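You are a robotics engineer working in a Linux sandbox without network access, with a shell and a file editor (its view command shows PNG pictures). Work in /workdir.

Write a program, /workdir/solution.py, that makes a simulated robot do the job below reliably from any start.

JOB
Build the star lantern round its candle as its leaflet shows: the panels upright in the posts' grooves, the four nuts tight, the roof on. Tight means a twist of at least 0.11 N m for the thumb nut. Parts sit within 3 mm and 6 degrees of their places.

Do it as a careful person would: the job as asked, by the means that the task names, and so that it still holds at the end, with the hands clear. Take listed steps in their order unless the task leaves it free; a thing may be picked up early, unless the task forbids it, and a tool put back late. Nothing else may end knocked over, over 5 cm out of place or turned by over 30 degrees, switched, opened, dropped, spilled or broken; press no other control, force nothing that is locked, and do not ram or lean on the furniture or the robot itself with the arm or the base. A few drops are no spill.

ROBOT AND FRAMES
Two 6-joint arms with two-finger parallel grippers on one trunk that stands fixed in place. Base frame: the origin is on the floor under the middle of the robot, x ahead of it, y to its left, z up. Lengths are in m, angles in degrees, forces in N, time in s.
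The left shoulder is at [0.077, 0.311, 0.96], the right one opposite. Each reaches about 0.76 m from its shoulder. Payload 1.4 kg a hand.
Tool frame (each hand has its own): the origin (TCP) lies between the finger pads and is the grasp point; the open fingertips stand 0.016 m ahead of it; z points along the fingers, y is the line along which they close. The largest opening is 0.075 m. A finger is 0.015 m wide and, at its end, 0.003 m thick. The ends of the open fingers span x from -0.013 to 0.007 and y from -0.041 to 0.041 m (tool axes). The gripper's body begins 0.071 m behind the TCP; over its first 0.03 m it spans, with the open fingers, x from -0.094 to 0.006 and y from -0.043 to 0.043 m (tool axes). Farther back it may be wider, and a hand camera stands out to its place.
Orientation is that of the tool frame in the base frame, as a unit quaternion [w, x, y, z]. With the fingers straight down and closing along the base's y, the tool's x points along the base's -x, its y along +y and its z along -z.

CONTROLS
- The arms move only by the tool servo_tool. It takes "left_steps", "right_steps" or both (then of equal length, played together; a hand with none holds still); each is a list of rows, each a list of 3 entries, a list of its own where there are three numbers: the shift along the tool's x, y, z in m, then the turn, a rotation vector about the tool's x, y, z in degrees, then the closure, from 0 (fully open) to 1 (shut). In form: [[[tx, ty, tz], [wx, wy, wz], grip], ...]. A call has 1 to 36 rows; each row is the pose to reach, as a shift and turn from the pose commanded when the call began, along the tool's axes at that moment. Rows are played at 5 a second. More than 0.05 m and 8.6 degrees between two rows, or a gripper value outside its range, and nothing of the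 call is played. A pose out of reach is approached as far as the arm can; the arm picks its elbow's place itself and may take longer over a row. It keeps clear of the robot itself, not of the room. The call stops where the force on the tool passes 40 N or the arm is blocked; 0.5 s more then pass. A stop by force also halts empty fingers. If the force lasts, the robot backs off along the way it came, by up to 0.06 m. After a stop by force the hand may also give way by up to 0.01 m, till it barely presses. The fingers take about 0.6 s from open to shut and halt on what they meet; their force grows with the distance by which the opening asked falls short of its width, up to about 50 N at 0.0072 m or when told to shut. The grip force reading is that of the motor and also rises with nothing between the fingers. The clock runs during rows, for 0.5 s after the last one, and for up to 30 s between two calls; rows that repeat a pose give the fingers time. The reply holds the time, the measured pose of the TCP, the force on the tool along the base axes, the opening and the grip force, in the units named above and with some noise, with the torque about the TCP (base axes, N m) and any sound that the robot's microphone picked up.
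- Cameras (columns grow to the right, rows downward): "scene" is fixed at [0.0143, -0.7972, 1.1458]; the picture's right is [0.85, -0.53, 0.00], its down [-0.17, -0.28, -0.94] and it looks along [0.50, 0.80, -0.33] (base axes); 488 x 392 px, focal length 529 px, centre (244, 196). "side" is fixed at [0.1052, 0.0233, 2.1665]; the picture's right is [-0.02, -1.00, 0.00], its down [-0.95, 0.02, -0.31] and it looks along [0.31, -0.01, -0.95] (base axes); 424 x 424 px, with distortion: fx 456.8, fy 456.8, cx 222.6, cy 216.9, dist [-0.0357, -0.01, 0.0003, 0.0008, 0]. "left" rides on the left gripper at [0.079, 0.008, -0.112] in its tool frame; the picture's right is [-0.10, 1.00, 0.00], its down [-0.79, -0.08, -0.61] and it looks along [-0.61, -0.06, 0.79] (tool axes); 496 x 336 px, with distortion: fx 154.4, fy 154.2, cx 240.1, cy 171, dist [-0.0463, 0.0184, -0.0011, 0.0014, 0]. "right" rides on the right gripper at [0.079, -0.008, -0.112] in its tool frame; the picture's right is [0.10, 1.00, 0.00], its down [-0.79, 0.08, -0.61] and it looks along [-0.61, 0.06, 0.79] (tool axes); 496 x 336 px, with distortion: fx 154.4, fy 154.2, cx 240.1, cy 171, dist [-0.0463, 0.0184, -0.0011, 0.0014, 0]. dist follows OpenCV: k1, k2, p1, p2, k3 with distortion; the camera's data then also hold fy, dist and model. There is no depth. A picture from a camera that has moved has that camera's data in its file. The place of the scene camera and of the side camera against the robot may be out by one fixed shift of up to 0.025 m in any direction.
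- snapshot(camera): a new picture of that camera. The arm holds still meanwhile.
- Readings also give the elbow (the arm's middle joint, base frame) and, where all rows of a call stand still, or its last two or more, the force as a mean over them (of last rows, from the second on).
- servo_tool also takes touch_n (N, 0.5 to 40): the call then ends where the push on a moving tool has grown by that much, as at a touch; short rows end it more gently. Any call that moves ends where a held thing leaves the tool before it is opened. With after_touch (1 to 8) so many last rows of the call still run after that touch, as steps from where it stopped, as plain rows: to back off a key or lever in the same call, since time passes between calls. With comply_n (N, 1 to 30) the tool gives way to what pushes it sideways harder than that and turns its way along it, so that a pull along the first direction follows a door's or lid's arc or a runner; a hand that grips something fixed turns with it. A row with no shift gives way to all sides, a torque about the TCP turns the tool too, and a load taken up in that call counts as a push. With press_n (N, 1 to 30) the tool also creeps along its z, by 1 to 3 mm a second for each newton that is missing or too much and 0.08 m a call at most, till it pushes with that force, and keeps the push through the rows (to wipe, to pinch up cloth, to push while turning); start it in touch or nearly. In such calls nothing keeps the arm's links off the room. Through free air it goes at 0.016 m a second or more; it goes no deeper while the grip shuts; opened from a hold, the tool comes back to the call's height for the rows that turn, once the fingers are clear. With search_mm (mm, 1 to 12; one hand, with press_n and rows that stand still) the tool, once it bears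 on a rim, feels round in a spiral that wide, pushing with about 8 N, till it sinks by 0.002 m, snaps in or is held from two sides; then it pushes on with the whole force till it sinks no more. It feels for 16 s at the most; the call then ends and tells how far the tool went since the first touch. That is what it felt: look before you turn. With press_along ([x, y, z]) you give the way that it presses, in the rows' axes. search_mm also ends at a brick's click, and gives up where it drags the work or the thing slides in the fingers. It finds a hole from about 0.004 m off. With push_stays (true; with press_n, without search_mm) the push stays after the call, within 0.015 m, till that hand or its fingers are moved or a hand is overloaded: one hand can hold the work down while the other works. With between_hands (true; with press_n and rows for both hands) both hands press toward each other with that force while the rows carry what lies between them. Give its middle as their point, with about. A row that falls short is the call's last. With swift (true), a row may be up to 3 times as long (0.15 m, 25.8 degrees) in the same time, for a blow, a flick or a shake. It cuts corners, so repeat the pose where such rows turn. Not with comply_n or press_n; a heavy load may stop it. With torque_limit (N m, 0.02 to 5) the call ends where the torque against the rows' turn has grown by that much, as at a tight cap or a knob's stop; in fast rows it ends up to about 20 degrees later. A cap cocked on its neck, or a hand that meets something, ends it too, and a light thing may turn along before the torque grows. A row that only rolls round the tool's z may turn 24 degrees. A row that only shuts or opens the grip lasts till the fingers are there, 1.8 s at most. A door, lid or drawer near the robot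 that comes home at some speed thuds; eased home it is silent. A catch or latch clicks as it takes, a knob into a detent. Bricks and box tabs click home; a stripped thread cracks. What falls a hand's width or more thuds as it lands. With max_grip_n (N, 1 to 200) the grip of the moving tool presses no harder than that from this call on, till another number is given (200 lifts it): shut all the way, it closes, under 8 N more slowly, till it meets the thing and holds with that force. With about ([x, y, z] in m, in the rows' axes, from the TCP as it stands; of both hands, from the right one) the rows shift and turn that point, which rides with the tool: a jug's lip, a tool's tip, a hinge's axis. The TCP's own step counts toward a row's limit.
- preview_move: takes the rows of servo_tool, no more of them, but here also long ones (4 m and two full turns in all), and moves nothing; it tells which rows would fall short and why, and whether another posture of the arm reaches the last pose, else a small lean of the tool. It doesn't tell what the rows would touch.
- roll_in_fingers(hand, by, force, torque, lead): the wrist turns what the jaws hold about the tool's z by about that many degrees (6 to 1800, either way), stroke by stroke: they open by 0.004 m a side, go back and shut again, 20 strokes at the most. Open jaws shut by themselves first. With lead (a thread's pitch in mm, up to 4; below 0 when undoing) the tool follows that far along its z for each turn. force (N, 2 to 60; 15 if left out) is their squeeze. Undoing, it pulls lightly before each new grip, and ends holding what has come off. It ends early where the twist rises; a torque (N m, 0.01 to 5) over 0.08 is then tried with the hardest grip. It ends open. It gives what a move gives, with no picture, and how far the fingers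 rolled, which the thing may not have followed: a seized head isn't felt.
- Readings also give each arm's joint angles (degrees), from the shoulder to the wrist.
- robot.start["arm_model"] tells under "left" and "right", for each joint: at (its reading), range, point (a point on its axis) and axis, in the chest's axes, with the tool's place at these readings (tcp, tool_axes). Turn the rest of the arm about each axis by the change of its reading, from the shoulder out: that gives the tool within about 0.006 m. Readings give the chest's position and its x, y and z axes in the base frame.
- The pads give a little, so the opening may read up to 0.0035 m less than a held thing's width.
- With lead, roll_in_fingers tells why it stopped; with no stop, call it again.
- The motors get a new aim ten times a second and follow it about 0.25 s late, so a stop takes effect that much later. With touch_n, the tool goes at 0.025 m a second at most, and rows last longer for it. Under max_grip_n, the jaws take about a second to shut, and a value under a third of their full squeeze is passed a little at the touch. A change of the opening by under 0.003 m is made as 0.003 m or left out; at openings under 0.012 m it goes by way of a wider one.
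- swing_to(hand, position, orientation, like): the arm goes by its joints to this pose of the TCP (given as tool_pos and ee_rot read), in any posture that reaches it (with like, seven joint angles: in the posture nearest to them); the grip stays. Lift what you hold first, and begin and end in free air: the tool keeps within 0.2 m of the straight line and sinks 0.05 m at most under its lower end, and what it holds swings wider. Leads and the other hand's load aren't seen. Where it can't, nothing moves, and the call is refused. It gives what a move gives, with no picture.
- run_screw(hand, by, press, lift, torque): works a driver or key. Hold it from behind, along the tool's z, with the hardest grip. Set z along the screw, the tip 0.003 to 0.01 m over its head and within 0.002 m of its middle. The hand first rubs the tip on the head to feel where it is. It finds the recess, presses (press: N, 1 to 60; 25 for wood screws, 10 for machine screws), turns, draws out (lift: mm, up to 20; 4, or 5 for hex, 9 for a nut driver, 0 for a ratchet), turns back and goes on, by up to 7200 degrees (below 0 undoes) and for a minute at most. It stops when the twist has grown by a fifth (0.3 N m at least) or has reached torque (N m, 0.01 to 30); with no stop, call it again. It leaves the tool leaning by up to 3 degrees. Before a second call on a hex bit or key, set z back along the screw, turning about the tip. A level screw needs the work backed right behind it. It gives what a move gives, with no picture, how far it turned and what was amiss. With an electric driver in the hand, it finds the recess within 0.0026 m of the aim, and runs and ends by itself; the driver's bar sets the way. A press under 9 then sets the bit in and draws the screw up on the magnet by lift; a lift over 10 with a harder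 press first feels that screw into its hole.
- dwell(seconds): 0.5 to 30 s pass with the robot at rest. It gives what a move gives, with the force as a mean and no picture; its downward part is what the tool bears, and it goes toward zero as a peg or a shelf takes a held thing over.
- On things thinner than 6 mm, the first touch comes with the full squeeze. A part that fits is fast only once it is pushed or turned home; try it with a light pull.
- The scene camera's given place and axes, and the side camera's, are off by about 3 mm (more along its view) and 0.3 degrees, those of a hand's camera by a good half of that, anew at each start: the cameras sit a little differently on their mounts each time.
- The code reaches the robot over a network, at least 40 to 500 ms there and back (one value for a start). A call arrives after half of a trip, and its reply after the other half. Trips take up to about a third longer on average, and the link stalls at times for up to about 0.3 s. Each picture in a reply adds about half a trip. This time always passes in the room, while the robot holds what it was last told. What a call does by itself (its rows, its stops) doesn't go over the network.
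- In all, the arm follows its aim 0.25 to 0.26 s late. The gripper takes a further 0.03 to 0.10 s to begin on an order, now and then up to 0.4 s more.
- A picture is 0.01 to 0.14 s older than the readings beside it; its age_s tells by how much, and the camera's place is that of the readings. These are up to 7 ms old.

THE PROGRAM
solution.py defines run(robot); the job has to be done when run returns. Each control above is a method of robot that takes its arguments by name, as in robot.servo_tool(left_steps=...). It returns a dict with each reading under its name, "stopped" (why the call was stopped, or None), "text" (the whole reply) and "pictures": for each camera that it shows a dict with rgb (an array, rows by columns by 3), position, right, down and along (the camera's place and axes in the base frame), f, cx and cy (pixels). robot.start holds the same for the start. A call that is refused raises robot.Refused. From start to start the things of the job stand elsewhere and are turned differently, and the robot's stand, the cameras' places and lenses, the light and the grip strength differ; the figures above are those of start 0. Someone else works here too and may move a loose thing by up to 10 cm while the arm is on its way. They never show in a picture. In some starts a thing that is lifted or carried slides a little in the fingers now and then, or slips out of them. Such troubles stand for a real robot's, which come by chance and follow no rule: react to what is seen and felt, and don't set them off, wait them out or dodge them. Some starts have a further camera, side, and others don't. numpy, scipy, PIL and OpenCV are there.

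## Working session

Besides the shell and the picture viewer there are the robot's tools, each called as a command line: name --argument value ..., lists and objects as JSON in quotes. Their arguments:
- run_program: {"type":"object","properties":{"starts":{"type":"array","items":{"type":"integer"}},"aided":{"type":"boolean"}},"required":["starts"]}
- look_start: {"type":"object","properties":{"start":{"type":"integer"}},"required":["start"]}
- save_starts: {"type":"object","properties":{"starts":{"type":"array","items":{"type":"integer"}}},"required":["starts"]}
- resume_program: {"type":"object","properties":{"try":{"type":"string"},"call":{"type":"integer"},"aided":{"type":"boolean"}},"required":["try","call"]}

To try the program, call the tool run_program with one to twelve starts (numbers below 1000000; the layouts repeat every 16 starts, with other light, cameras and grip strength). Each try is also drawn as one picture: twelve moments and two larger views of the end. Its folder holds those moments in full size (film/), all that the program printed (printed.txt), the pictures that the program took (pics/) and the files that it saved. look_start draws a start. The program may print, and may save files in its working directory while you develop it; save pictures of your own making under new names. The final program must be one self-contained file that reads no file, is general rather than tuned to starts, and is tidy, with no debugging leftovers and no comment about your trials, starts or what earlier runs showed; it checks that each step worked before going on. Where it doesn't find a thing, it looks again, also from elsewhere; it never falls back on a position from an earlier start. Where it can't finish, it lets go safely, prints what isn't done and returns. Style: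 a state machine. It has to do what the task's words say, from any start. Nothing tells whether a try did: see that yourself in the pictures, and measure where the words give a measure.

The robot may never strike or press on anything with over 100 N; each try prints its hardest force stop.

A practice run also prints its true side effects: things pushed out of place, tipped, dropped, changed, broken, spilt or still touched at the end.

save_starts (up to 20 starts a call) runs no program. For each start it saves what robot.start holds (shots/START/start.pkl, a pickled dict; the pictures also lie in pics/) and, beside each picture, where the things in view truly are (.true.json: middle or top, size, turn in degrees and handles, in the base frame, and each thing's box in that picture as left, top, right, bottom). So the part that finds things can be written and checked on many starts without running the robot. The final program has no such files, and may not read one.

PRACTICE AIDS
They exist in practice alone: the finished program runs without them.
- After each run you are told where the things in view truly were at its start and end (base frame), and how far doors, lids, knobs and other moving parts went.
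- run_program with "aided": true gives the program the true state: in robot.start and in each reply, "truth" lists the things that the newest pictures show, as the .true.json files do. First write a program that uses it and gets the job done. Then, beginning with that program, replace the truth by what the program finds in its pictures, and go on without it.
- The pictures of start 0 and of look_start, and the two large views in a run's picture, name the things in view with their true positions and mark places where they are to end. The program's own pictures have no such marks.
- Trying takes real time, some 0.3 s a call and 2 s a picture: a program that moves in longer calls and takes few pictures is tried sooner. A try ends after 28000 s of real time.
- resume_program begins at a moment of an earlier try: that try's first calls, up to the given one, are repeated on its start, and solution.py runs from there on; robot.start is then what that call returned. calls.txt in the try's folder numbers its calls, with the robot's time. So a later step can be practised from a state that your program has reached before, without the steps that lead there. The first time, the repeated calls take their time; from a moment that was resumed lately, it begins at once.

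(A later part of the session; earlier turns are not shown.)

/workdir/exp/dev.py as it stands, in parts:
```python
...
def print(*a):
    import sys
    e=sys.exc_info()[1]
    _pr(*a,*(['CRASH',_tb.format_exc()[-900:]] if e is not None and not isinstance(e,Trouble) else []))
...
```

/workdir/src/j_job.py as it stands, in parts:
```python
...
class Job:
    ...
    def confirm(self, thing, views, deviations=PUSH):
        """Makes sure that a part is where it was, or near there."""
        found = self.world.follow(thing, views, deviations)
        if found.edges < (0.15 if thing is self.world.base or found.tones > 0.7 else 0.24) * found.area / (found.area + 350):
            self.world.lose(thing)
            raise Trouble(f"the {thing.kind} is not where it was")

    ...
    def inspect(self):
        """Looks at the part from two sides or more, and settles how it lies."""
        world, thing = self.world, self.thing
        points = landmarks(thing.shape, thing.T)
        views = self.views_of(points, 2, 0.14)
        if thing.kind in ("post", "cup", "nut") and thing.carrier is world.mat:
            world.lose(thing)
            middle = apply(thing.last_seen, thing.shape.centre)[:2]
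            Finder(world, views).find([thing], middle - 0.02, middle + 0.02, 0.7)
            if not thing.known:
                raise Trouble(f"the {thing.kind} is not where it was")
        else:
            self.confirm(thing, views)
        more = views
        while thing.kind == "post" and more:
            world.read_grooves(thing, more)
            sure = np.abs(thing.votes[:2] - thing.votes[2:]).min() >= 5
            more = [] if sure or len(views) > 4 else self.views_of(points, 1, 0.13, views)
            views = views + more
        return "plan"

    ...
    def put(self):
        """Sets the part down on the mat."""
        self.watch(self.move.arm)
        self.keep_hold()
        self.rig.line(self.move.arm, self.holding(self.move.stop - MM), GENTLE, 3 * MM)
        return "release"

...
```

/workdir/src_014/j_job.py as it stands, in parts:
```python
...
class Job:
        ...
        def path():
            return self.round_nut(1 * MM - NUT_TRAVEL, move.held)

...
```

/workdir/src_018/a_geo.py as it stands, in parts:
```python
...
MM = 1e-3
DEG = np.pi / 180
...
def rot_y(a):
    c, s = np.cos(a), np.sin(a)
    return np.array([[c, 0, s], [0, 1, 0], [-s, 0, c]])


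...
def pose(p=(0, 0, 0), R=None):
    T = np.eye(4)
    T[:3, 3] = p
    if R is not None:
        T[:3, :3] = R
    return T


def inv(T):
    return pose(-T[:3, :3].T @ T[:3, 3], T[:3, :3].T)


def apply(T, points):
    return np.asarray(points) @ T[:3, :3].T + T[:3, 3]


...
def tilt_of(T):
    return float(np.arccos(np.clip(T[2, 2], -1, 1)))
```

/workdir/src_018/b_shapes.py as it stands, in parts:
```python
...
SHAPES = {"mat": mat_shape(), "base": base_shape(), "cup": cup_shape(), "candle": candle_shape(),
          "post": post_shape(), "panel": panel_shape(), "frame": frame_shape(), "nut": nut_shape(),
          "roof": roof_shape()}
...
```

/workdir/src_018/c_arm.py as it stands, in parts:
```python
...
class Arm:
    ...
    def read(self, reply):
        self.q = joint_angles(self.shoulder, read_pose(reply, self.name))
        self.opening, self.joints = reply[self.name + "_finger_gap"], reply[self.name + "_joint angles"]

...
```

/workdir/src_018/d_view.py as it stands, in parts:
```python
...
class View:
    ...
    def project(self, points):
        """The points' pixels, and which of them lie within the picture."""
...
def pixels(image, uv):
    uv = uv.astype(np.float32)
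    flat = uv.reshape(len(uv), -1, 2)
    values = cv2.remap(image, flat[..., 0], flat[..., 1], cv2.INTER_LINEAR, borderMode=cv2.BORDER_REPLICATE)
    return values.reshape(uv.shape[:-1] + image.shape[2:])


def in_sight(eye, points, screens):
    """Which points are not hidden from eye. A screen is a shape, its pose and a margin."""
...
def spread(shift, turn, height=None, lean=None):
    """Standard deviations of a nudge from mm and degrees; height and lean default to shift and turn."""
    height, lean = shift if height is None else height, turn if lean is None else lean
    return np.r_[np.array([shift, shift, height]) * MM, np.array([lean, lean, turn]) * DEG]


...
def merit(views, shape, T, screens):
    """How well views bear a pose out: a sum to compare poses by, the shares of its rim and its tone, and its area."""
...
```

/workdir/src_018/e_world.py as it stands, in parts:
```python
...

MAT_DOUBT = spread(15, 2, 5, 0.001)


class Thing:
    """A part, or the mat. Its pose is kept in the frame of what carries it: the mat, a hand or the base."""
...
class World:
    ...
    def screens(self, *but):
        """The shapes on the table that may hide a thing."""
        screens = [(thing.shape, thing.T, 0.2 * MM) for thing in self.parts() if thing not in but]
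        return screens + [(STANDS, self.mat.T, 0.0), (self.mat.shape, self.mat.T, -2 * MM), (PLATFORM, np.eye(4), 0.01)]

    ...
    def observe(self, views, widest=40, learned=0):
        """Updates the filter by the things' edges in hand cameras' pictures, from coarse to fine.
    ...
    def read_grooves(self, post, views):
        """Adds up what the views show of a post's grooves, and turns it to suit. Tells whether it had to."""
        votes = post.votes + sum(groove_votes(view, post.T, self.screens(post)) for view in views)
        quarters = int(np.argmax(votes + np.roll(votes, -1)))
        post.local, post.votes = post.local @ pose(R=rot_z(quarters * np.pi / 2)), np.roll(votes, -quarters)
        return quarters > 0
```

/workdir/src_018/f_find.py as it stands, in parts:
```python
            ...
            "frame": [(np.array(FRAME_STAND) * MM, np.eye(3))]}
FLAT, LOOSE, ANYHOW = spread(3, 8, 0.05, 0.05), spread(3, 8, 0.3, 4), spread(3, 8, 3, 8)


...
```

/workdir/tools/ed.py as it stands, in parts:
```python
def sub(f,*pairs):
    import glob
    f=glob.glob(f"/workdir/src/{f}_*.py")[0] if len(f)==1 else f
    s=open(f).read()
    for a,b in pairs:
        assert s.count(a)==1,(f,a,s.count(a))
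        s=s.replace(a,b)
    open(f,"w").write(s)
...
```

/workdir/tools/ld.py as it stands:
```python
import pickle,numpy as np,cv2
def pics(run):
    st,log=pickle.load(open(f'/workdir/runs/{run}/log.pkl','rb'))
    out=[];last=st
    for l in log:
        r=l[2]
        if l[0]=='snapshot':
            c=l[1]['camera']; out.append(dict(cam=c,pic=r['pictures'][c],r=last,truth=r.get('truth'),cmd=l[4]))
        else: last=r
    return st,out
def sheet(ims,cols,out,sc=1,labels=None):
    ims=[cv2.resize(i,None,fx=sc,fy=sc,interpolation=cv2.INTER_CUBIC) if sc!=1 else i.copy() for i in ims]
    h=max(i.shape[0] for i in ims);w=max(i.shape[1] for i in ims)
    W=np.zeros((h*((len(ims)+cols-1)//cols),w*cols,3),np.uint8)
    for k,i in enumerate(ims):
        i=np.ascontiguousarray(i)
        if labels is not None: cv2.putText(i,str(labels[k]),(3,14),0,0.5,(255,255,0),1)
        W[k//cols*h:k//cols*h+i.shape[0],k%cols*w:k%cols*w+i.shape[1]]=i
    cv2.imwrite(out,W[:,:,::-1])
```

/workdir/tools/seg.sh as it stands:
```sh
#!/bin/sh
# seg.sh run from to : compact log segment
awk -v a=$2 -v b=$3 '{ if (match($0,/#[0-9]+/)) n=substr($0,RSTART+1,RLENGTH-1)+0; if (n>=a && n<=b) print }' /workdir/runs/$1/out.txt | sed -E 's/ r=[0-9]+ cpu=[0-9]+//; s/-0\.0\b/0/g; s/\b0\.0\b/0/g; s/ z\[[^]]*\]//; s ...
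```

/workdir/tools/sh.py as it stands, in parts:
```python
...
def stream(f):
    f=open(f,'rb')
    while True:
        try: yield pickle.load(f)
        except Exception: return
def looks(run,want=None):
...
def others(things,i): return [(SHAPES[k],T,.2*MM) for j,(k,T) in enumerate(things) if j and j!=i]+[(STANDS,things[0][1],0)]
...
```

```bash
cd /workdir && cat src/h_plan.py
```

```text
# ---------------------------------------------------------------- grasps and places

def hold(point, turns, width, ahead, cost=0, slants=(0,), tilts=range(-180, 180, 6)):
    """Ways to pinch a point of a part, in mm and degrees.

    The closing line turns about the part's axis, the fingers tilt about that line and may meet
    the part at a slant. The point lies so far ahead of the TCP.
    """
    rows = []
    for turn, tilt, slant in itertools.product(turns, tilts, slants):
        held = pose(np.array(point) * MM, rot_z(turn * DEG) @ rot_y((180 - tilt) * DEG))
        back = pose((MM, 0, -ahead * MM))
        rows.append((held @ pose(R=rot_x(slant * DEG)) @ back, held @ back, width * MM,
                     cost + min((tilt / 30) ** 2, 3) + (slant / 5) ** 2, ahead * MM))
    return rows


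def shallow_hold(point, turns, width, depth, cost, tilts, lying=0):
    """Ways to pinch a flat part off the mat, with the fingertips' lowest corner so far below the point."""
    rows = []
    for tilt in tilts:
        lean = (tilt - lying * np.sign(tilt)) * DEG
        ahead = max((x + 1) * np.tan(lean) + z for x, z in ((7, 16), (-5, 16), (-13, 6))) - depth / np.cos(lean)
        rows += hold(point, turns, width, ahead, cost, tilts=(tilt,))
    return rows


class Grasps:
    """All ways to hold one kind of part: the tool's poses in the part's frame, the widths and the costs."""

    def __init__(self, *holds):
        self.taken, self.held, self.width, self.cost, self.ahead = map(np.array, zip(*sum(holds, [])))


ROUND, SQUARE = range(0, 360, 10), range(0, 360, 90)
GRASPS = {
    "base": Grasps(*(hold((x, y, 99), range(0, 360, 20), 4, 3, tilts=range(-60, 61, 10)) for x, y in rect(ROD, ROD))),
    "cup": Grasps(hold((0, 0, 13), ROUND, 39.6, 11), hold((0, 0, 8), ROUND, 39.6, 11, 1)),
    "candle": Grasps(hold((0, 0, 32), ROUND, 34, 7), hold((0, 0, 22), ROUND, 34, 7, 1)),
    "post": Grasps(hold((0, 0, 73), SQUARE, 19.8, 5), hold((0, 0, 73), SQUARE, 19.8, 10, 1),
                   hold((0, 0, 73), SQUARE, 19.8, 13, 2)),
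    "panel": Grasps(hold((0, 0, 72), (0, 180), 4, 8, slants=range(-6, 7, 3)), hold((0, 0, 73), (90, 270), 72, 12, 3),
                    shallow_hold((0, 0, 68), (90, 270), 72, 0, 8, (-63, -54, -45, 54, 63, 72), lying=90),
                    shallow_hold((0, 0, 40), (90, 270), 72, 0, 12, (-110, -90, -70, -50, 70, 90, 110, 130), lying=90)),
    "frame": Grasps(*(hold(rot_z(turn * DEG) @ [x, 42.15, 4], (turn, turn + 180), 35.7, 8, abs(x) / 8)
                      for turn in SQUARE for x in (-10, 0, 10)),
                    *(shallow_hold(rot_z(turn * DEG) @ [0, 42.15, 4], (turn, turn + 180), 35.7, 2, 4, range(-30, 31, 10))
                      for turn in SQUARE)),
    "nut": Grasps(hold((0, 0, 7), ROUND, 16.6, 11), hold((0, 0, 8), ROUND, 16.6, 13, 1),
                  hold((0, 0, 10), ROUND, 16.6, 13.5, 3), hold((0, 0, 10), ROUND, 16.6, 13.5, slants=(-20, 20), tilts=(0,))),
    "roof": Grasps(hold((0, 0, 38), ROUND, 16, 11))}

# Per kind: its foot over the base's foot when seated, how far it slides in, and the height it comes down from.
FRAME_FLOOR = SOCKET_FLOOR + POST_HEIGHT
SEATING = {kind: np.array(heights) * MM for kind, heights in {
    "cup": (RECESS_FLOOR, PLATE - RECESS_FLOOR, 108), "candle": (RECESS_FLOOR + CUP_FLOOR, 16 - CUP_FLOOR, 106),
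    "post": (SOCKET_FLOOR, ROD_TOP - SOCKET_FLOOR, 110), "panel": (PLATE, FRAME_FLOOR - PLATE, 108),
    "frame": (FRAME_FLOOR, ROD_TOP - FRAME_FLOOR, 27), "nut": (ROD_TOP - 4.7, 4.7, 15),
    "roof": (FRAME_FLOOR + FRAME_HEIGHT - 7, 7, 30)}.items()}
# How far a part that could not be stood up all the way may lean when let go, and still settle on its foot.
LEANS = {"cup": 35, "candle": 15, "nut": 25, "roof": 25}
BACK, SPARES = 0.045, (6 * MM, 3.5 * MM)


class Goal:
    """A pose for a part: on the mat, or in one of the base's numbered seats.

    The part comes down to it from the height rise, and slides into it from the height entry.
    """

    def __init__(self, carrier, local, cost=0.0, seat=None, entry=0.0, rise=0.015):
        self.carrier, self.local, self.cost, self.seat, self.entry, self.rise = carrier, local, cost, seat, entry, rise

    @property
    def T(self):
        return self.carrier.T @ self.local


class Grooves(Goal):
    """A panel's seat, which lies as the two posts stand."""

    def __init__(self, base, one, other, turn):
        entry, rise = SEATING["panel"][1:]
        super().__init__(base, pose(-UP * entry, rot_z(turn * DEG)), 0.0, one.seat, entry, rise)
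        self.one, self.other = one, other

    @property
    def T(self):
        a, b = apply(self.one.T, np.array([7, 0, POST_HEIGHT]) * MM), apply(self.other.T, np.array([0, 7, POST_HEIGHT]) * MM)
        across = unit(np.cross(UP, b - a))
        return pose((a + b) / 2, np.c_[np.cross(across, UP), across, UP]) @ self.local


def seats(world, kind):
    """The free seats for a kind, each with every turn that fits."""
    taken = [thing.seat for thing in world.parts(kind)]
    at, count, turns = {"post": ((-ROD, -ROD), 4, [0]), "nut": ((-ROD, -ROD), 4, ROUND),
                        "panel": ((0, -ROD), 4, (0, 180)), "frame": ((0, 0), 1, SQUARE),
                        "roof": ((0, 0), 1, SQUARE)}.get(kind, ((0, 0), 1, range(0, 360, 5)))
    foot, way_in = np.r_[np.array(at) * MM, SEATING[kind][0]], SEATING[kind][1:]
    if kind in ("candle", "roof"):
        under = [thing for thing in world.parts("cup" if kind == "candle" else "frame") if thing.seat == 0]
        return [Goal(thing, pose(foot - UP * SEATING[thing.kind][0], rot_z(turn * DEG)), 0.0, 0, *way_in)
                for thing in under for turn in turns]
    if kind == "panel":
        posts = {post.seat: post for post in world.parts("post")}
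        return [Grooves(world.base, posts[k], posts[(k + 1) % 4], turn) for k in range(4) if k not in taken for turn in turns]
    return [Goal(world.base, pose(R=rot_z(k * np.pi / 2)) @ pose(foot, rot_z(turn * DEG)), 0.0, k, *way_in)
            for k in range(count) if k not in taken for turn in turns]


def spot_grid(step):
    x, y = np.meshgrid(*(np.arange(-half, half + 1, step) * MM for half in MAT_HALF))
    return np.c_[x.ravel(), y.ravel(), np.zeros(x.size)]


def spans(world, spots):
    """How far points on the mat are from the left and from the right arm's upright axis."""
    return [np.linalg.norm((apply(world.mat.T, spots) - arm.shoulder[:3, 3])[:, :2], axis=1) for arm in world.arms]


def footprints(world, but):
    """The other parts with their outlines on the mat. A missing one may still be where it was last seen."""
    return [(thing, apply(inv(world.mat.T) @ thing.T if thing.known else thing.last_seen, thing.shape.wire[::3])[:, :2])
            for thing in world.things[1:] if not thing.rides(but) and (thing.known or thing.last_seen is not None)]


def work_spot(world):
    """A better place for the base, if there is one, and the small parts that lie in the way there."""
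    others = footprints(world, world.base)

    def rate(spots, R):
        left, right = spans(world, spots)
        cost = ((left - 0.375) / np.where(left > 0.375, 0.028, 0.05)) ** 2 + (np.maximum(right - 0.47, 0) / 0.045) ** 2
        rods = np.c_[rect(ROD, ROD), np.zeros(4)] * MM @ R.T
        farthest = np.max([np.min(spans(world, spots + rod), axis=0) for rod in rods], axis=0)
        cost += (np.maximum(farthest - 0.443, 0) / 0.006) ** 2
        cost[(np.abs(spots[:, :2]) + 0.06 * np.abs(R[0]).sum() > np.array(MAT_HALF) * MM + 3 * MM).any(1)] = np.inf
        fair, blocked = np.nonzero(cost < 20)[0], []
        cost[cost >= 20] = np.inf
        for thing, points in others + [(None, STANDS.wire[::3, :2])]:
            gap = np.ones(len(spots))
            gap[fair] = np.abs((points - spots[fair, None, :2]) @ R[:2, :2]).max(2).min(1) - 0.06
            if thing and thing.known and thing.kind in LEANS:
                cost += np.where(gap < 0.025, 2, np.maximum(1 - gap / 0.05, 0) * 2)
                blocked.append((thing, gap < 0.025))
            else:
                cost += np.where(gap < 0.015, 100, np.maximum(1 - gap / 0.07, 0) ** 2 * 8)
        k = cost.argmin()
        return Goal(world.mat, pose(spots[k], R), cost[k]), [thing for thing, near in blocked if near[k]]

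    here = rate(world.base.local[None, :3, 3], world.base.local[:3, :3])[0]
    best = min((rate(spot_grid(6), rot_z(yaw * DEG)) for yaw in range(-45, 45, 15)), key=lambda entry: entry[0].cost)
    arrived = world.base.plans and norm((best[0].T - here.T)[:2, 3]) < 0.015
    return best if best[0].cost + 2.5 + 8 * world.base.plans < here.cost and not arrived else (None, [])


def rests(world, thing, rest, site, arm):
    """Free places on the mat, near an arm, to put a part down at. The base is to stand at site.

    A part that lies is easiest to stand up when it lies across the arm's way.
    """
    spots, shape = spot_grid(15), thing.shape
    size = np.linalg.norm(((shape.tips - shape.centre) @ rest.T)[:, :2], axis=1).max()
    points = [points for _, points in footprints(world, thing)]
    points = np.vstack(points + [STANDS.wire[:, :2], apply(site, SHAPES["base"].skin[:, :3])[:, :2]])
    room = np.linalg.norm(points - spots[:, None, :2], axis=2).min(1) - size
    cost = (np.maximum(spans(world, spots)[world.arms.index(arm)] - 0.4, 0) / 0.05) ** 2 + np.maximum(1 - room / (0.06 if rest[2, 2] > 0.99 else 0.13), 0) ** 2 * 6
    cost += 3 * np.linalg.norm(spots - apply(inv(world.mat.T), thing.middle), axis=1)
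    cost[(room < 0.018) | (np.abs(spots[:, :2]) + size + 6 * MM > np.array(MAT_HALF) * MM).any(1)] = np.inf
    goals = []
    while len(goals) < 14 * 24 and np.isfinite(cost.min()):
        k = cost.argmin()
        T = world.dropped(thing.kind, rest, spots[k])
        outward = unit(spots[k] - apply(inv(world.mat.T), arm.shoulder[:3, 3]) * [1, 1, 0])
        for turn in range(0, 360, 15):
            local = pose(spots[k], rot_z(turn * DEG)) @ shifted(T, -spots[k])
            goals.append(Goal(world.mat, local, cost[k] + 8 * (local[:3, 2] @ outward) ** 2))
        cost[np.linalg.norm(spots - spots[k], axis=1) < 0.04] = np.inf
    return goals


class Move:
    """A plan to take a part, lift it by lift, and let it go at the height stop over a goal.

    In a lenient one the fingers may graze things, and the part may be left to slide or sink the last bit.
    """

    def __init__(self, world, arm, thing, k, goal, lenient=False):
        self.world, self.arm, self.thing, self.goal, self.lenient = world, arm, thing, goal, lenient
        grasps = GRASPS[thing.kind]
        self.taken, self.held, self.width = grasps.taken[k], grasps.held[k], grasps.width[k]
        self.pinch = np.array([-MM, 0, grasps.ahead[k]])
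        racked = thing.kind == "panel" and thing.T[2, 2] > 0.9
        self.lift = 0.02 if racked else 0.015
        self.source = Goal(world.mat, inv(world.mat.T) @ thing.T, 1.0, None, 13 * MM * racked, self.lift + 3 * MM)
        on_base = apply(inv(world.base.T) @ thing.T, thing.shape.tips)
        if thing is not world.base and (np.abs(on_base[:, :2]).max(1) < 0.062).any():
            self.lift, self.source.cost = max(self.lift, (ROD_TOP + 10) * MM - on_base[:, 2].min()), np.inf
        if (np.abs(apply(self.source.local, thing.shape.tips)[:, :2]) > np.array(MAT_HALF) * MM - 4 * MM).any():
            self.source.cost = np.inf
        self.cost, self.stop, self.opening, self.parting, self.retreat = np.inf, 0.0, None, None, None
        self.eyes, self.given_up, self.near, self.pressed, self.ceiling = [arm], [], False, False, 0.0
        self.turned, self.slack_tries = 0.0, 0

    def opened(self, spare):
        return float(np.clip(self.width + 2 * spare, 0.014, 0.075))

    def crowding(self, space, poses, opening, load=False):
        """A cost for the nearness of things along the tool's way; infinite where it would touch."""
        cost = 0
        for q in self.arm.solve(np.array(poses)):
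            if np.isnan(q[0]):
                return np.inf
            bodies = self.arm.bodies(q, opening)
            gaps = space.gaps([(self.thing.shape, bodies[0][1] @ inv(self.held))] if load else bodies, 0.007)
            if gaps.min() < (-1 if load or self.lenient else 0.9) * MM:
                return np.inf
            cost += (np.maximum(1 - gaps / 0.007, 0) ** 2).sum()
        return 3 * cost / len(poses)

    def rate_taking(self, space, without):
        """Chooses the opening. The second space lacks the part itself."""
        T = self.thing.T @ self.taken
        way = [shifted(T, -T[:3, 2] * back) for back in np.linspace(0, BACK, 4)]
        cost, self.opening = min((self.crowding(space, way, self.opened(spare)) + k, self.opened(spare))
                                 for k, spare in enumerate(SPARES))
        return cost if np.isinf(cost) else cost + self.crowding(without, [shifted(T, UP * self.lift)], self.width)

    def stops(self):
        """The heights over the goal to let go at, best first. Fingers on a panel's edges have to stay over the rods."""
        if self.goal.seat is None:
            return [0.0, 5 * MM, 10 * MM][:1 + 2 * (self.lenient and not self.goal.entry)]
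        if self.thing.kind != "panel":
            return [0.0]
        fingertips = apply(self.held, corners((-5 * MM, 0, 0.016), (7 * MM, 0, 0.016)))
        over_rods = min((ROD_TOP + 3 - PLATE) * MM - fingertips[:, 2].min(), self.goal.entry - 0.02)
        return [over_rods] if self.width > 0.05 else [0.0, over_rods][:1 + self.lenient]

    def rate_placing(self, without):
        """Chooses where and how to let go."""
        self.parting = self.opened(3 * MM)
        for rank, self.stop in enumerate(self.stops()):
            cost = self.rate_letting_go(without)
            if np.isfinite(cost):
                return cost + 3 * rank
        return np.inf

    def rate_letting_go(self, without):
        """Chooses how to leave."""
        kind, seated, rise = self.thing.kind, self.goal.seat is not None, self.goal.rise
        T = shifted(self.goal.T @ self.held, UP * self.stop)
        way = [shifted(T, UP * high) for high in np.linspace(0, rise - self.stop, int(rise / 0.016) + 2)]
        cost = self.crowding(without, way, self.width)
        if not seated and np.isfinite(cost):
            cost += self.crowding(without, way[-1:], self.width, load=True)
        if np.isinf(cost):
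            return cost
        placed = Space(self.world, self.arm, [self.thing], alone=True, more=[(self.thing.shape, self.goal.T)])
        far = 0.1 if kind in ("cup", "candle") and seated else 0.04
        ways = [-T[:3, 2] * far, UP * far]
        costs = [self.crowding(placed, [shifted(T, d * part) for part in np.linspace(0, 1, 6)], self.parting) for d in ways]
        self.retreat = ways[int(np.argmin(costs))]
        return cost + min(costs)


def effort(arm, poses, high):
    """A cost for the postures at the tool's poses, by so much higher and drawn back; NaN out of reach."""
    raised, backed = poses.copy(), poses.copy()
    raised[..., 2, 3] += high
    backed[..., :3, 3] -= BACK * poses[..., :3, 2]
    cost = strain(arm.solve(np.array([poses, raised, backed]))).max(0)
    return np.where(poses[..., 2, 2] < -0.2, cost + 1.5 * (1 + poses[..., 2, 2]), np.nan)


def plan_move(world, thing, goals, lenient):
    """The cheapest Move by which either arm takes a part to one of the goals, or None."""
    grasps, options, lift = GRASPS[thing.kind], [], Move(world, None, thing, 0, None).lift
    ends, extras = np.array([goal.T for goal in goals]), np.array([goal.cost for goal in goals])
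    for arm in world.arms:
        first = grasps.cost + effort(arm, thing.T @ grasps.taken, lift)
        for R in thing.shunned:
            first += 3 * (np.einsum("nij,ij->n", thing.T[:3, :3] @ grasps.taken[:, :3, :3], R) > 2.85)
        for k in np.argsort(first)[:min(np.isfinite(first).sum(), 400)]:
            total = first[k] + effort(arm, ends @ grasps.held[k], goals[0].rise) + extras
            options += [(total[j], arm, k, j) for j in np.nonzero(np.isfinite(total))[0]]
    spaces = {arm: (Space(world, arm, alone=True), Space(world, arm, [thing], alone=True)) for arm in world.arms}
    least, best, takings, placings = np.inf, None, {}, {}
    for cost, arm, k, j in sorted(options, key=lambda option: option[0]):
        if cost + 1 > least or len(takings) + len(placings) > (300 if best else 2500):
            break
        if (arm, k) not in takings:
            move = Move(world, arm, thing, k, goals[j], lenient)
            takings[arm, k] = move.rate_taking(*spaces[arm]), move.opening
        if np.isinf(takings[arm, k][0]):
            continue
        place = arm, (ends[j] @ grasps.held[k] / MM).round().astype(int).tobytes(), grasps.width[k]
        if place not in placings:
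            placings[place] = Move(world, arm, thing, k, goals[j], lenient).rate_placing(spaces[arm][1])
        if cost + takings[arm, k][0] + placings[place] < least:
            least, best = cost + takings[arm, k][0] + placings[place], Move(world, arm, thing, k, goals[j], lenient)
            best.cost, best.opening = least, takings[arm, k][1]
    if best:
        best.rate_placing(spaces[best.arm][1])
    return best


def plan_placing(move, goals):
    """Gives a move the cheapest of the goals that suits how its part is held now. Tells whether there is one."""
    arm, former, move.held = move.arm, move.goal, inv(move.thing.local)
    space, now = Space(move.world, arm, [move.thing], alone=True), arm.tool()
    costs = np.array([goal.cost + effort(arm, goal.T @ move.held, goal.rise)
                      + norm(offset(now, goal.T @ move.held) * [9, 9, 0, 1, 1, 1]) for goal in goals])
    for move.lenient, k in itertools.product((False, True), np.argsort(costs)[:min(np.isfinite(costs).sum(), 200)]):
        move.goal = goals[k]
        if np.isfinite(move.rate_placing(space)):
            return True
    move.goal = former
    return False


def plan_press(world, thing, point, depth):
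    """An arm, and its tool's pose, whose shut fingers touch a point of a part and can push it down; or None."""
    options = []
    for arm, tilt, roll in itertools.product(world.arms, (0, 12, 24), range(-90, 91, 30)):
        heading = np.arctan2(*(point - arm.shoulder[:3, 3])[1::-1])
        T = tool_pose(point, heading, tilt * DEG, roll * DEG) @ pose((-MM, 0, -0.016))
        qs = arm.solve(np.array([shifted(T, UP * high) for high in (-depth, 0, 0.03)]))
        if not np.isnan(qs).any():
            options.append((strain(qs).max() + tilt / 10, arm, T, qs))
    for _, arm, T, qs in sorted(options, key=lambda option: option[0]):
        space = Space(world, arm, [thing], alone=True)
        if all(space.gaps(arm.bodies(q, 0), 3 * MM).min() > 2 * MM for q in qs):
            return arm, T
    return None
```

```bash
cd /workdir && export OMP_NUM_THREADS=1 OPENBLAS_NUM_THREADS=1 && cat tools/sg.sh tools/lib.py | head -60; cat > /tmp/lp.py <<'E'
exec(open('/workdir/tools/sh.py').read().split("if __name__")[0])
import glob
for d in sorted(glob.glob('/workdir/runs/01[678]_*')):
    run=os.path.basename(d)
    if not os.path.exists(d+'/poses.pkl'): continue
    out=[]
    for p in stream(d+'/poses.pkl'):
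        n,name,T,things,arms,state,cur,known=p
        if cur is not None and known[cur]:
            k,Tt=things[sum(known[:cur])]
            if k=='panel' and tilt_of(Tt)>40*DEG and state in('inspect','take','search'): out.append((n,state[:3],round(tilt_of(Tt)/DEG)))
    if out: print(run,out)
E
python /tmp/lp.py
```

```text
#!/bin/sh
# sg.sh run from to [width]: like seg.sh, terser, with the true foot height
awk -v a=$2 -v b=$3 '{ if (match($0,/#[0-9]+/)) n=substr($0,RSTART+1,RLENGTH-1)+0; if (n>=a && n<=b) print }' /workdir/runs/$1/out.txt | grep -vE "^#.* (choose|plan|inspect|recover|lift|release|check|insert|align|carry) " | sed -E 's/ r=[0-9]+ cpu=[0-9]+//; s/-0\.0\b/0/g; s/\b0\.0\b/0/g; s/ z\[0\.([0-9]+),[^]]*\]/ z\1/; s/\.0 tilt/ t/; s/T:[a-z]+\[([0-9-]+ [0-9-]+) [0-9]+\] yaw/T\1 y/; s/^ +//; s/look#/L/; s/move#/M/; s/ gap[0-9.]+//; s/m\[0?\.?([0-9.]+) 0?\.?([0-9.]+) [0-9.]+\]/m\1,\2/; s/goal\[/g[/; s/setback in /!/' | cut -c1-${4:-130}
import glob,pickle,sys,time,json,os
for _f in sorted(glob.glob('/workdir/src/[a-y]_*.py')): exec(compile(open(_f).read(),_f,'exec'))
exec(open('/workdir/exp/pk.py').read())
sys.path.insert(0,'/workdir/tools')
from ld import sheet
np.set_printoptions(precision=3,suppress=True,linewidth=170)
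def load(run):
    d=glob.glob(f'/workdir/runs/{run}')[0];f=open(d+'/log.pkl','rb');st=pickle.load(f);log=[]
    while True:
        try: log.append(pickle.load(f))
        except Exception: break
    return st,log
def shots(log): return [(k['camera'],r['pictures'][k['camera']]) for n,k,r in log if n=='snapshot']
KIND={'lantern base':'base','candle cup':'cup','battery candle':'candle','grooved post':'post','star panel':'panel','top frame':'frame','lantern roof':'roof','thumb nut':'nut'}
def truth_poses(tr):
    out=[]
    for t in tr:
        k=KIND[t['name']];R=rot_z(t['yaw']*DEG);c=np.array(t['centre'])
        out.append((k,pose(c-[0,0,t['size'][2]/2],R),t['tilt']))
    return out
def truth_mat(tr):
    fr=[t for t in tr if t['name']=='top frame'][0];y=(fr['yaw']+90)*DEG
    return pose(np.r_[fr['centre'][:2],MAT_Z]-rot_z(y)@[.07,-.29,0],rot_z(y))
def draw(w,v,sc=2,things=None):
    im=cv2.resize(v.rgb,None,fx=sc,fy=sc,interpolation=cv2.INTER_CUBIC)
    for t in things or [t for t in w.things if t.known]:
        o=Outline(v,t.shape,t.T,v.screens+w.screens(t),1.5)
        if len(o):
            for uv,d,s in zip(o.uv,o.shift,o.strength):
                cv2.circle(im,tuple(np.round(((uv+.5)*sc-.5)*16).astype(int)),12,(0,255,255) if abs(d)<.7 and s>.1 else (255,0,255),-1,cv2.LINE_AA,4)
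    return im
class Rep:
    "replays logged replies in order"
    Refused=KeyError
    def __init__(s,st,log,n=0): s.n=n;s.start=st;s.log=log
    def __getattr__(s,name):
        def f(**k):
            while s.log[s.n][0]!=name:
                if name=='swing_to': return dict(s.log[s.n-1][2],**s.state())
                s.n+=1
            s.n+=1;return s.log[s.n-1][2]
        return f
    def state(s):
        d=dict(s.start)
        for e in s.log[:s.n]: d.update(e[2])
        return dict(d,stopped=None)
def vscore(w,v):
    w.place_view(v);O=[Outline(v,t.shape,t.T,v.screens+w.screens(t),1.5) for t in w.things if t.known]
    return sum(o.support()[o.rim].sum() for o in O)/max(sum(o.rim.sum() for o in O),1)
017_start71 [(459, 'ins', 76), (461, 'ins', 76), (464, 'tak', 76), (466, 'tak', 76), (468, 'tak', 76)]
017_start73 [(557, 'ins', 97), (559, 'ins', 97), (562, 'tak', 97), (564, 'tak', 97), (566, 'tak', 97), (568, 'tak', 97), (570, 'tak', 97), (572, 'tak', 97)]
```

```bash
cd /workdir && export OMP_NUM_THREADS=1 OPENBLAS_NUM_THREADS=1 && python tools/sh.py 017_start71 3 70 3 459 461 464 && cp o.png o1.png && python tools/sh.py 017_start73 3 70 3 557 559 562 && python -c "
import cv2,numpy as np
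a=cv2.imread('/workdir/o1.png');b=cv2.imread('/workdir/o.png');cv2.imwrite('/workdir/o.png',np.vstack([a,b]))"
```

```text
(no output)
```

View /workdir/o.png

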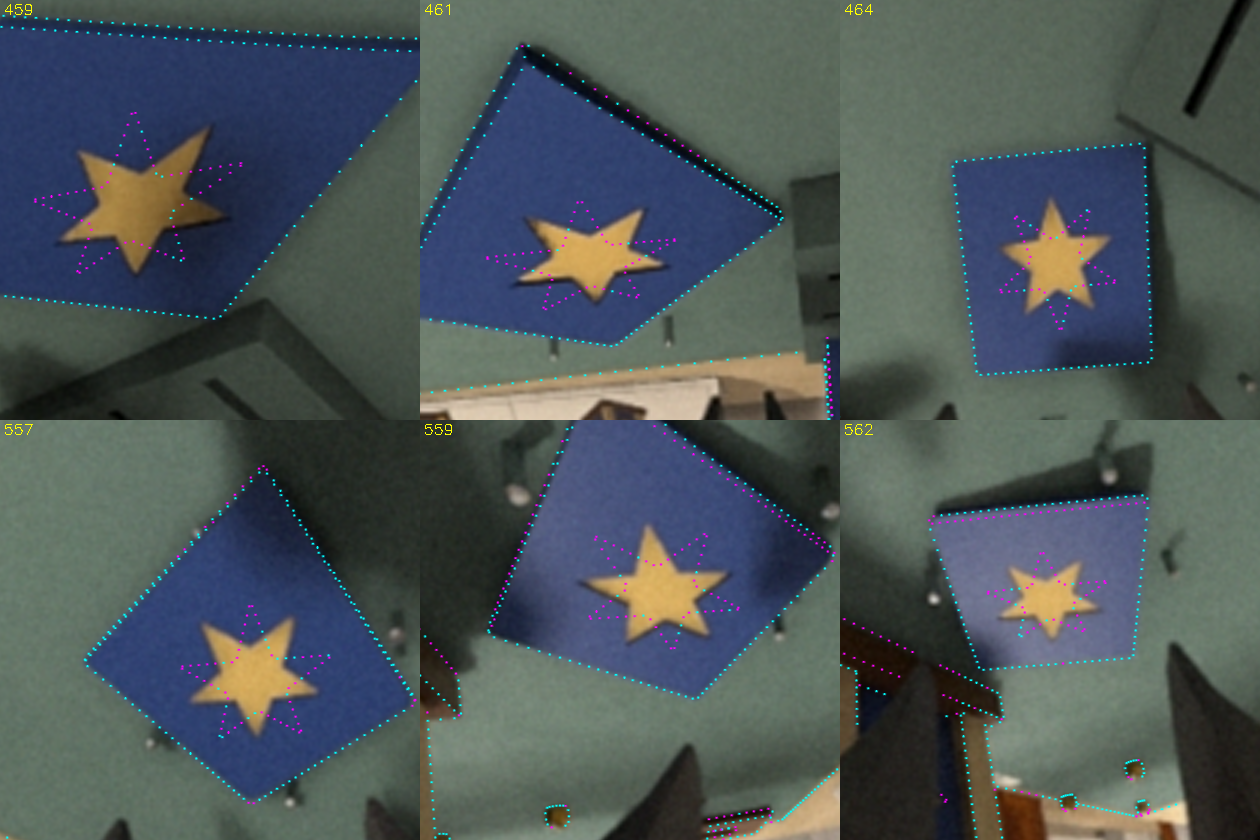

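```bash
cd /workdir && export OMP_NUM_THREADS=1 OPENBLAS_NUM_THREADS=1 && cat > /tmp/lp2.py <<'E'
exec(open('/workdir/tools/sh.py').read().split("if __name__")[0])
FL=pose((0,0,.08),rot_y(np.pi))
for run,want in (('017_start71',{459,461,464,466}),('017_start73',{557,559,562,564})):
    for n,v,things,i,state in looks(run,want):
        T=things[i][1]
        print(run,n,[np.round(merit([v],SHAPES['panel'],X,others(things,i)),2) for X in (T,T@FL)])
# racked panels too
for run in ('018_start80','018_start94'):
    P=[p[0] for p in stream(f'/workdir/runs/{run}/poses.pkl') if p[5]=='inspect' and p[6] is not None and p[7][p[6]] and p[3][sum(p[7][:p[6]])][0]=='panel']
    for n,v,things,i,state in looks(run,set(P)):
        T=things[i][1]
        print(run,n,[round(merit([v],SHAPES['panel'],X,others(things,i)).total,1) for X in (T,T@FL)])
E
python /tmp/lp2.py
```

```text
017_start71 459 [array([ 216.45,    0.68,    0.83, 5736.32]), array([ 206.56,    0.68,    0.8 , 5633.11])]
017_start71 461 [array([ 173.06,    0.66,    0.82, 4353.48]), array([ 195.63,    0.66,    0.81, 4810.13])]
017_start71 464 [array([ 112.11,    0.6 ,    0.78, 3492.59]), array([ 110.31,    0.6 ,    0.73, 3444.49])]
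017_start71 466 [array([ 145.9 ,    0.58,    0.78, 4793.85]), array([ 141.21,    0.58,    0.74, 4735.85])]
017_start73 557 [array([ 159.43,    0.53,    0.81, 4667.52]), array([ 157.54,    0.53,    0.78, 4830.44])]
017_start73 559 [array([ 111.12,    0.47,    0.74, 4523.19]), array([ 102.8 ,    0.47,    0.69, 4200.24])]
017_start73 562 [array([ -80.81,    0.25,    0.22, 3066.29]), array([ -68.96,    0.25,    0.21, 2864.89])]
017_start73 564 [array([-118.15,    0.23,    0.17, 3740.43]), array([-103.77,    0.23,    0.15, 3441.4 ])]
018_start80 319 [np.float64(95.8), np.float64(81.8)]
018_start80 322 [np.float64(113.6), np.float64(92.7)]
018_start80 359 [np.float64(113.8), np.float64(92.3)]
018_start80 361 [np.float64(70.6), np.float64(59.2)]
018_start80 397 [np.float64(113.5), np.float64(90.2)]
018_start80 399 [np.float64(66.4), np.float64(54.9)]
018_start80 434 [np.float64(82.7), np.float64(69.3)]
018_start80 437 [np.float64(75.8), np.float64(57.0)]
018_start94 404 [np.float64(65.4), np.float64(56.6)]
018_start94 407 [np.float64(104.2), np.float64(86.6)]
018_start94 448 [np.float64(107.3), np.float64(85.7)]
018_start94 450 [np.float64(66.3), np.float64(55.8)]
018_start94 527 [np.float64(100.6), np.float64(80.0)]
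018_start94 529 [np.float64(36.3), np.float64(25.7)]
018_start94 570 [np.float64(67.9), np.float64(53.4)]
018_start94 573 [np.float64(84.4), np.float64(69.1)]
```

```bash
cd /workdir && export OMP_NUM_THREADS=1 OPENBLAS_NUM_THREADS=1 && cat tools/ed.py && cat >> src/d_view.py <<'E'


def star_turn(views, T, screens):
    """The quarter turns about its face by which a panel's pose is off, going by the five points of its star."""
    angles, wave = np.arange(40) * np.pi / 20, 0
    for view in views:
        face = np.full(40, np.copysign(2.5, (view.eye - T[:3, 3]) @ T[:3, 1]))
        points = apply(T, np.c_[15 * np.sin(angles), face, 40 + 15 * np.cos(angles)] * MM)
        uv, good = view.project(points)
        red, _, blue = pixels(view.image, uv).T
        wave += (good & in_sight(view.eye, points, view.screens + screens)) * np.sign(red - blue) @ np.exp(5j * angles)
    return round(np.angle(wave) / (np.pi / 2)) if abs(wave) > 10 else 0
E
cat > /tmp/lp3.py <<'E'
exec(open('/workdir/tools/sh.py').read().split("if __name__")[0])
import inspect
src=open('/workdir/src/d_view.py').read().split('def star_turn')[1].replace('return round(np.angle(wave) / (np.pi / 2)) if abs(wave) > 10 else 0','return round(np.angle(wave)/DEG),round(abs(wave))')
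exec('def st2'+src)
M=pose((0,0,.04))
for run,want in (('017_start71',{459,461,464,466}),('017_start73',{557,559,562,564})):
    for n,v,things,i,state in looks(run,want):
        T=things[i][1]
        print(run,n,st2([v],T,others(things,i)),[star_turn([v],T@M@pose(R=rot_y(k*np.pi/2))@inv(M),others(things,i)) for k in range(4)])
for run in ('018_start80','018_start94','018_start87'):
    P=[p[0] for p in stream(f'/workdir/runs/{run}/poses.pkl') if p[5]=='inspect' and p[6] is not None and p[7][p[6]] and p[3][sum(p[7][:p[6]])][0]=='panel']
    print(run,[st2([v],things[i][1],others(things,i)) for n,v,things,i,state in looks(run,set(P))])
E
python /tmp/lp3.py
```

```text
def sub(f,*pairs):
    import glob
    f=glob.glob(f"/workdir/src/{f}_*.py")[0] if len(f)==1 else f
    s=open(f).read()
    for a,b in pairs:
        assert s.count(a)==1,(f,a,s.count(a))
        s=s.replace(a,b)
    open(f,"w").write(s)
def cut(f,a,b,new):
    import glob
    f=glob.glob(f"/workdir/src/{f}_*.py")[0] if len(f)==1 else f
    s=open(f).read();i=s.index(a);j=s.index(b,i) if b else len(s)
    open(f,"w").write(s[:i]+new+s[j:])
017_start71 459 (180, 21) [2, 1, 0, -1]
017_start71 461 (180, 16) [2, 1, 0, -1]
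017_start71 464 (-175, 24) [-2, 1, 0, -1]
017_start71 466 (-175, 24) [-2, 1, 0, -1]
017_start73 557 (176, 20) [2, 1, 0, -1]
017_start73 559 (180, 24) [2, 1, 0, -1]
017_start73 562 (180, 24) [2, 1, 0, -1]
017_start73 564 (-179, 23) [-2, 1, 0, -1]
018_start80 [(0, 21), (-2, 20), (4, 20), (9, 23), (-4, 23), (9, 24), (0, 14), (6, 23)]
018_start94 [(16, 17), (0, 18), (-4, 23), (10, 20), (-4, 23), (0, 16), (13, 22), (-19, 17)]
018_start87 [(7, 20), (-6, 19), (9, 24), (-5, 21), (0, 21), (9, 24), (-5, 21), (5, 21)]
```

```bash
cd /workdir && export OMP_NUM_THREADS=1 OPENBLAS_NUM_THREADS=1 && python - <<'E'
exec(open('tools/ed.py').read())
sub('e',('''        return quarters > 0
''','''        return quarters > 0

    def read_star(self, panel, views):
        """Turns a fallen panel about its face till its star suits the views."""
        quarters, middle = star_turn(views, panel.T, self.screens(panel)), pose(panel.shape.centre)
        if quarters:
            self.put(panel, panel.T @ middle @ pose(R=rot_y(quarters * np.pi / 2)) @ inv(middle), ANYHOW / 2)
            self.observe(views, 8)
'''))
sub('j',('''            self.confirm(thing, views)
        more = views
''','''            self.confirm(thing, views)
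        if thing.kind == "panel":
            world.read_star(thing, views)
        more = views
'''))
sub('f',('''FLAT, LOOSE, ANYHOW = spread(3, 8, 0.05, 0.05), spread(3, 8, 0.3, 4), spread(3, 8, 3, 8)
''',''))
sub('e',('''MAT_DOUBT = spread(15, 2, 5, 0.001)
''','''MAT_DOUBT = spread(15, 2, 5, 0.001)
# The doubt about a part that has just been found: flat on its ground, nearly so, or leaning.
FLAT, LOOSE, ANYHOW = spread(3, 8, 0.05, 0.05), spread(3, 8, 0.3, 4), spread(3, 8, 3, 8)
'''))
E
grep -n "setback\|DROP\|drop" runs/017_start76/out.txt | head -30; grep -n "setback\|DROP\|drop" runs/017_start78/out.txt | head -30; ls runs/017_start76 | tr '\n' ' ' | cut -c1-1500
```

```text
310:DROP ('panel', 3, 0.75) [449 49 909]
311:setback in carry: the left hand is empty
342:setback in search: a panel is nowhere to be seen
373:setback in search: a panel is nowhere to be seen
404:setback in search: a panel is nowhere to be seen
435:setback in search: a panel is nowhere to be seen
466:setback in search: a panel is nowhere to be seen
497:setback in search: a panel is nowhere to be seen
528:setback in search: a panel is nowhere to be seen
559:setback in search: a panel is nowhere to be seen
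590:setback in search: a panel is nowhere to be seen
621:setback in search: a panel is nowhere to be seen
51:DROP ('cup', 0, 0.5) [405 57 862]
52:setback in carry: the left hand is empty
88:setback in insert: the cup does not go in
403:DROP ('frame', 0, 0.8) [412 96 921]
404:setback in carry: the right hand is empty
437:setback in search: a frame is nowhere to be seen
470:setback in search: a frame is nowhere to be seen
502:setback in inspect: the frame is not where it was
533:setback in search: a frame is nowhere to be seen
563:setback in inspect: the frame is not where it was
594:setback in search: a frame is nowhere to be seen
625:setback in search: a frame is nowhere to be seen
656:setback in search: a frame is nowhere to be seen
687:setback in search: a frame is nowhere to be seen
718:setback in search: a frame is nowhere to be seen
calls.txt film film.png log.pkl out.txt pics poses.pkl printed.txt s0039.pkl s0043.pkl s0052.pkl s0055.pkl s0060.pkl s0065.pkl s0076.pkl s0080.pkl s0085.pkl s0089.pkl s0101.pkl s0102.pkl s0111.pkl s0114.pkl s0119.pkl s0123.pkl s0132.pkl s0133.pkl s0145.pkl s0151.pkl s0156.pkl s0161.pkl s0172.pkl s0173.pkl s0182.pkl s0194.pkl s0199.pkl s0204.pkl s0215.pkl s0216.pkl s0222.pkl s0238.pkl s0243.pkl s0248.pkl s0257.pkl s0258.pkl s0267.pkl s0279.pkl s0284.pkl s0289.pkl s0300.pkl s0301.pkl s0307.pkl s0319.pkl s0324.pkl s0329.pkl s0338.pkl s0339.pkl s0345.pkl s0357.pkl s0362.pkl s0366.pkl s0375.pkl s0376.pkl s0388.pkl s0400.pkl s0405.pkl s0410.pkl s0421.pkl s0422.pkl s0428.pkl s0440.pkl s0445.pkl s0449.pkl s0460.pkl s0464.pkl s0467.pkl s0522.pkl s0577.pkl s0632.pkl s0687.pkl s0742.pkl s0797.pkl s0852.pkl s0907.pkl s0962.pkl s1017.pkl s1019.pkl solution.py 
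```

```bash
cd /workdir && export OMP_NUM_THREADS=1 OPENBLAS_NUM_THREADS=1 && sed -n 305,325p runs/017_start76/out.txt | cut -c1-200; sed -n 398,420p runs/017_start78/out.txt | cut -c1-200;  grep -n "snapshot" runs/017_start76/calls.txt | awk -F: '$1>465 && $1<490' | cut -c1-80
```

```text
#457 t=1018 r=2711 cpu=121 lift panel
   move#458 [] [185.5 171.6 7.0] aim[0.8 -0.2 -3.6] F[0 -0 0]
   move#459 [0.0] [182.9 171.5 4.1] aim[-1.1 -0.4 -2.4] F[-1 -0 -1]
   look#460 l goal[183.0 171.0 3.9 -0.6 -3.3 1.7] in[-0.9 0.4 0.2 -0.3 -0.7 -0.0] gap3.3 m[0.54 0.76 419.44] T:panel[576 214 811] yaw-87.0 tilt3 z[0.77, 0.851]
#460 t=1024 r=2733 cpu=121 carry panel seat=1
DROP ('panel', 3, 0.75) [449 49 909]
setback in carry: the left hand is empty
#464 t=1032 r=2748 cpu=121 recover panel
#467 t=1036 r=2755 cpu=122 choose panel
#467 t=1036 r=2755 cpu=122 search panel
   look#469 l
   look#471 l
   look#473 l
   look#476 r
   look#478 r
   look#480 l
   look#482 l
   look#484 r
   look#486 r
   look#488 l
   look#490 l
#603 t=1355 r=3554 cpu=145 lift frame
   move#604 [] [166.0 -487.5 -79.7] aim[-4.0 0.6 -8.3] F[0 -0 -2]
   move#605 [0.0] [167.6 -487.6 -78.0] aim[-2.4 0.6 -2.6] F[-3 -1 -0]
   look#606 r goal[167.8 -487.0 -77.9 -0.6 0.6 -90.0] in[1.2 0.2 1.7 -0.1 0.0 0.0] gap35.3 m[0.67 0.91 8651.13] T:frame[595 -342 774] yaw-90.0 tilt1 z[0.77, 0.779]
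#606 t=1360 r=3568 cpu=145 carry frame seat=0
DROP ('frame', 0, 0.8) [412 96 921]
setback in carry: the right hand is empty
#611 t=1378 r=3597 cpu=145 recover frame
#614 t=1382 r=3601 cpu=145 choose frame
#614 t=1382 r=3601 cpu=145 search frame
   look#617 l
   look#619 l
   look#621 l
   look#623 l
   look#625 l
   look#627 l
   look#629 l
   look#631 l
   look#633 l
   look#635 l
   look#638 l
   look#640 l
   look#642 l
469:469 1039.0 s snapshot
471:471 1047.5 s snapshot
473:473 1053.8 s snapshot
476:476 1069.4 s snapshot
478:478 1075.6 s snapshot
480:480 1087.1 s snapshot
482:482 1092.8 s snapshot
484:484 1105.9 s snapshot
486:486 1114.1 s snapshot
488:488 1127.5 s snapshot
```

```bash
cd /workdir && export OMP_NUM_THREADS=1 OPENBLAS_NUM_THREADS=1 && python tools/sh.py 017_start76 3 0 0.9 469r 471r 473r 476r 478r 480r && cp o.png o1.png && python tools/sh.py 017_start78 3 0 0.9 617r 619r 621r 623r 625r 627r && python -c "
import cv2,numpy as np
a=cv2.imread('/workdir/o1.png');b=cv2.imread('/workdir/o.png');cv2.imwrite('/workdir/o.png',np.vstack([a,b]))"
```

```text
(no output)
```

View /workdir/o.png

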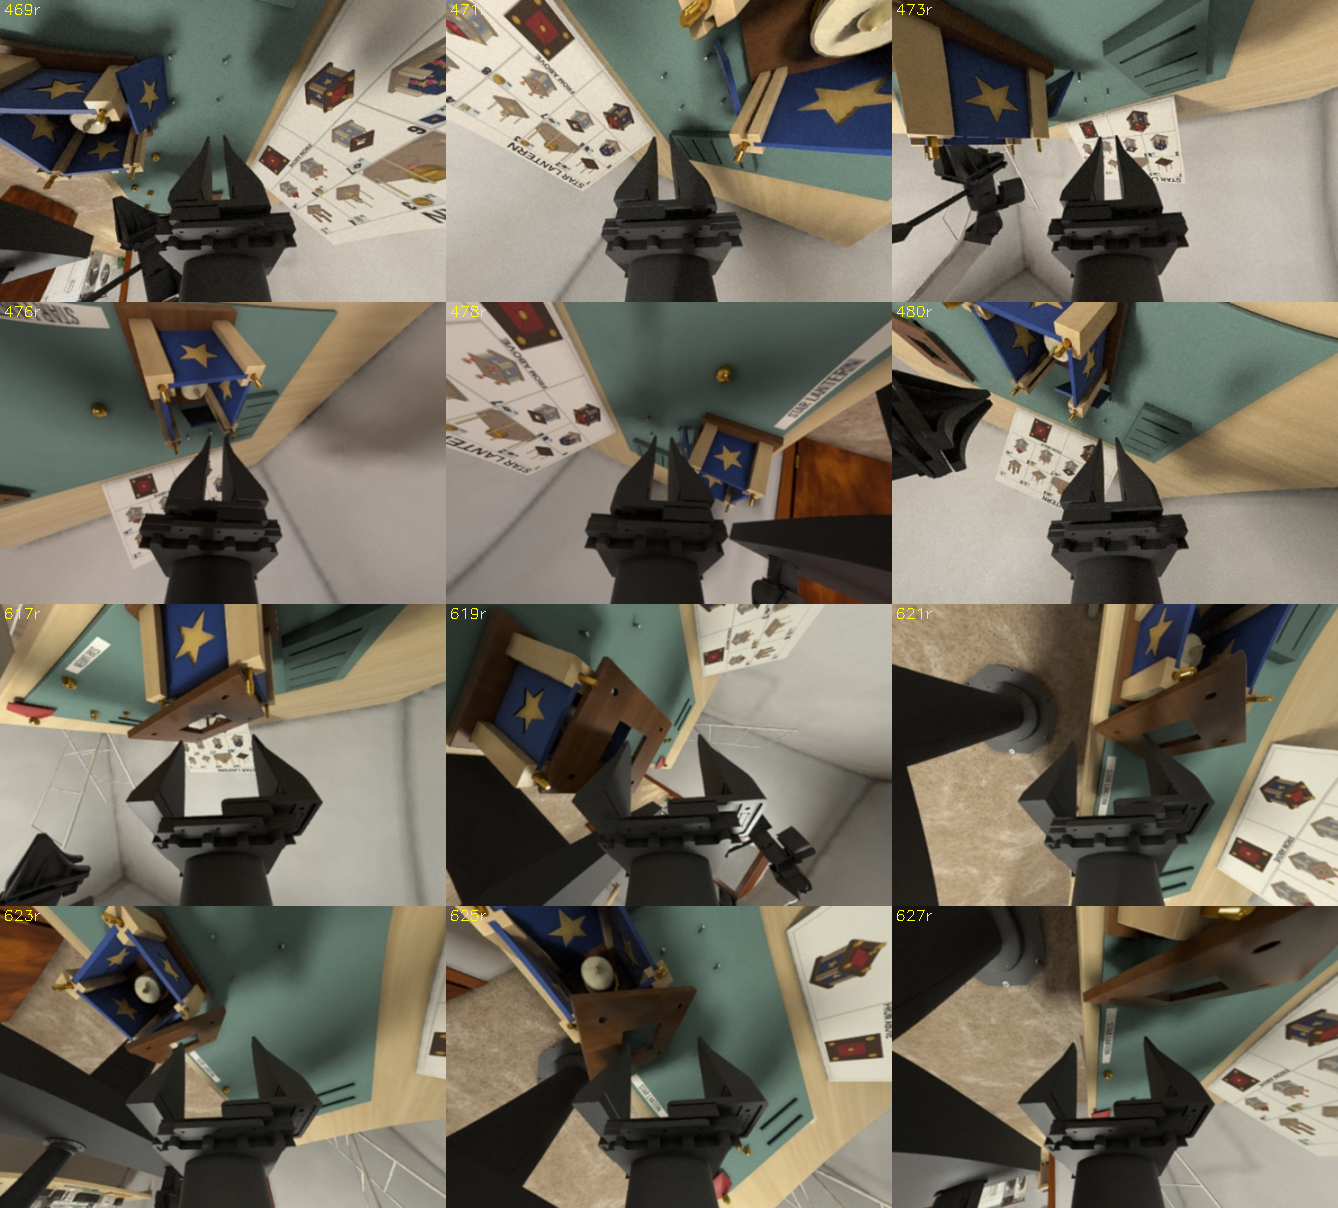

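```bash
cd /workdir && grep -n -B6 "hand is empty" runs/016_*/out.txt runs/018_*/out.txt runs/014_*/out.txt 2>/dev/null | grep -E "t=|empty" | cut -c1-170
```

```text
(no output)
```

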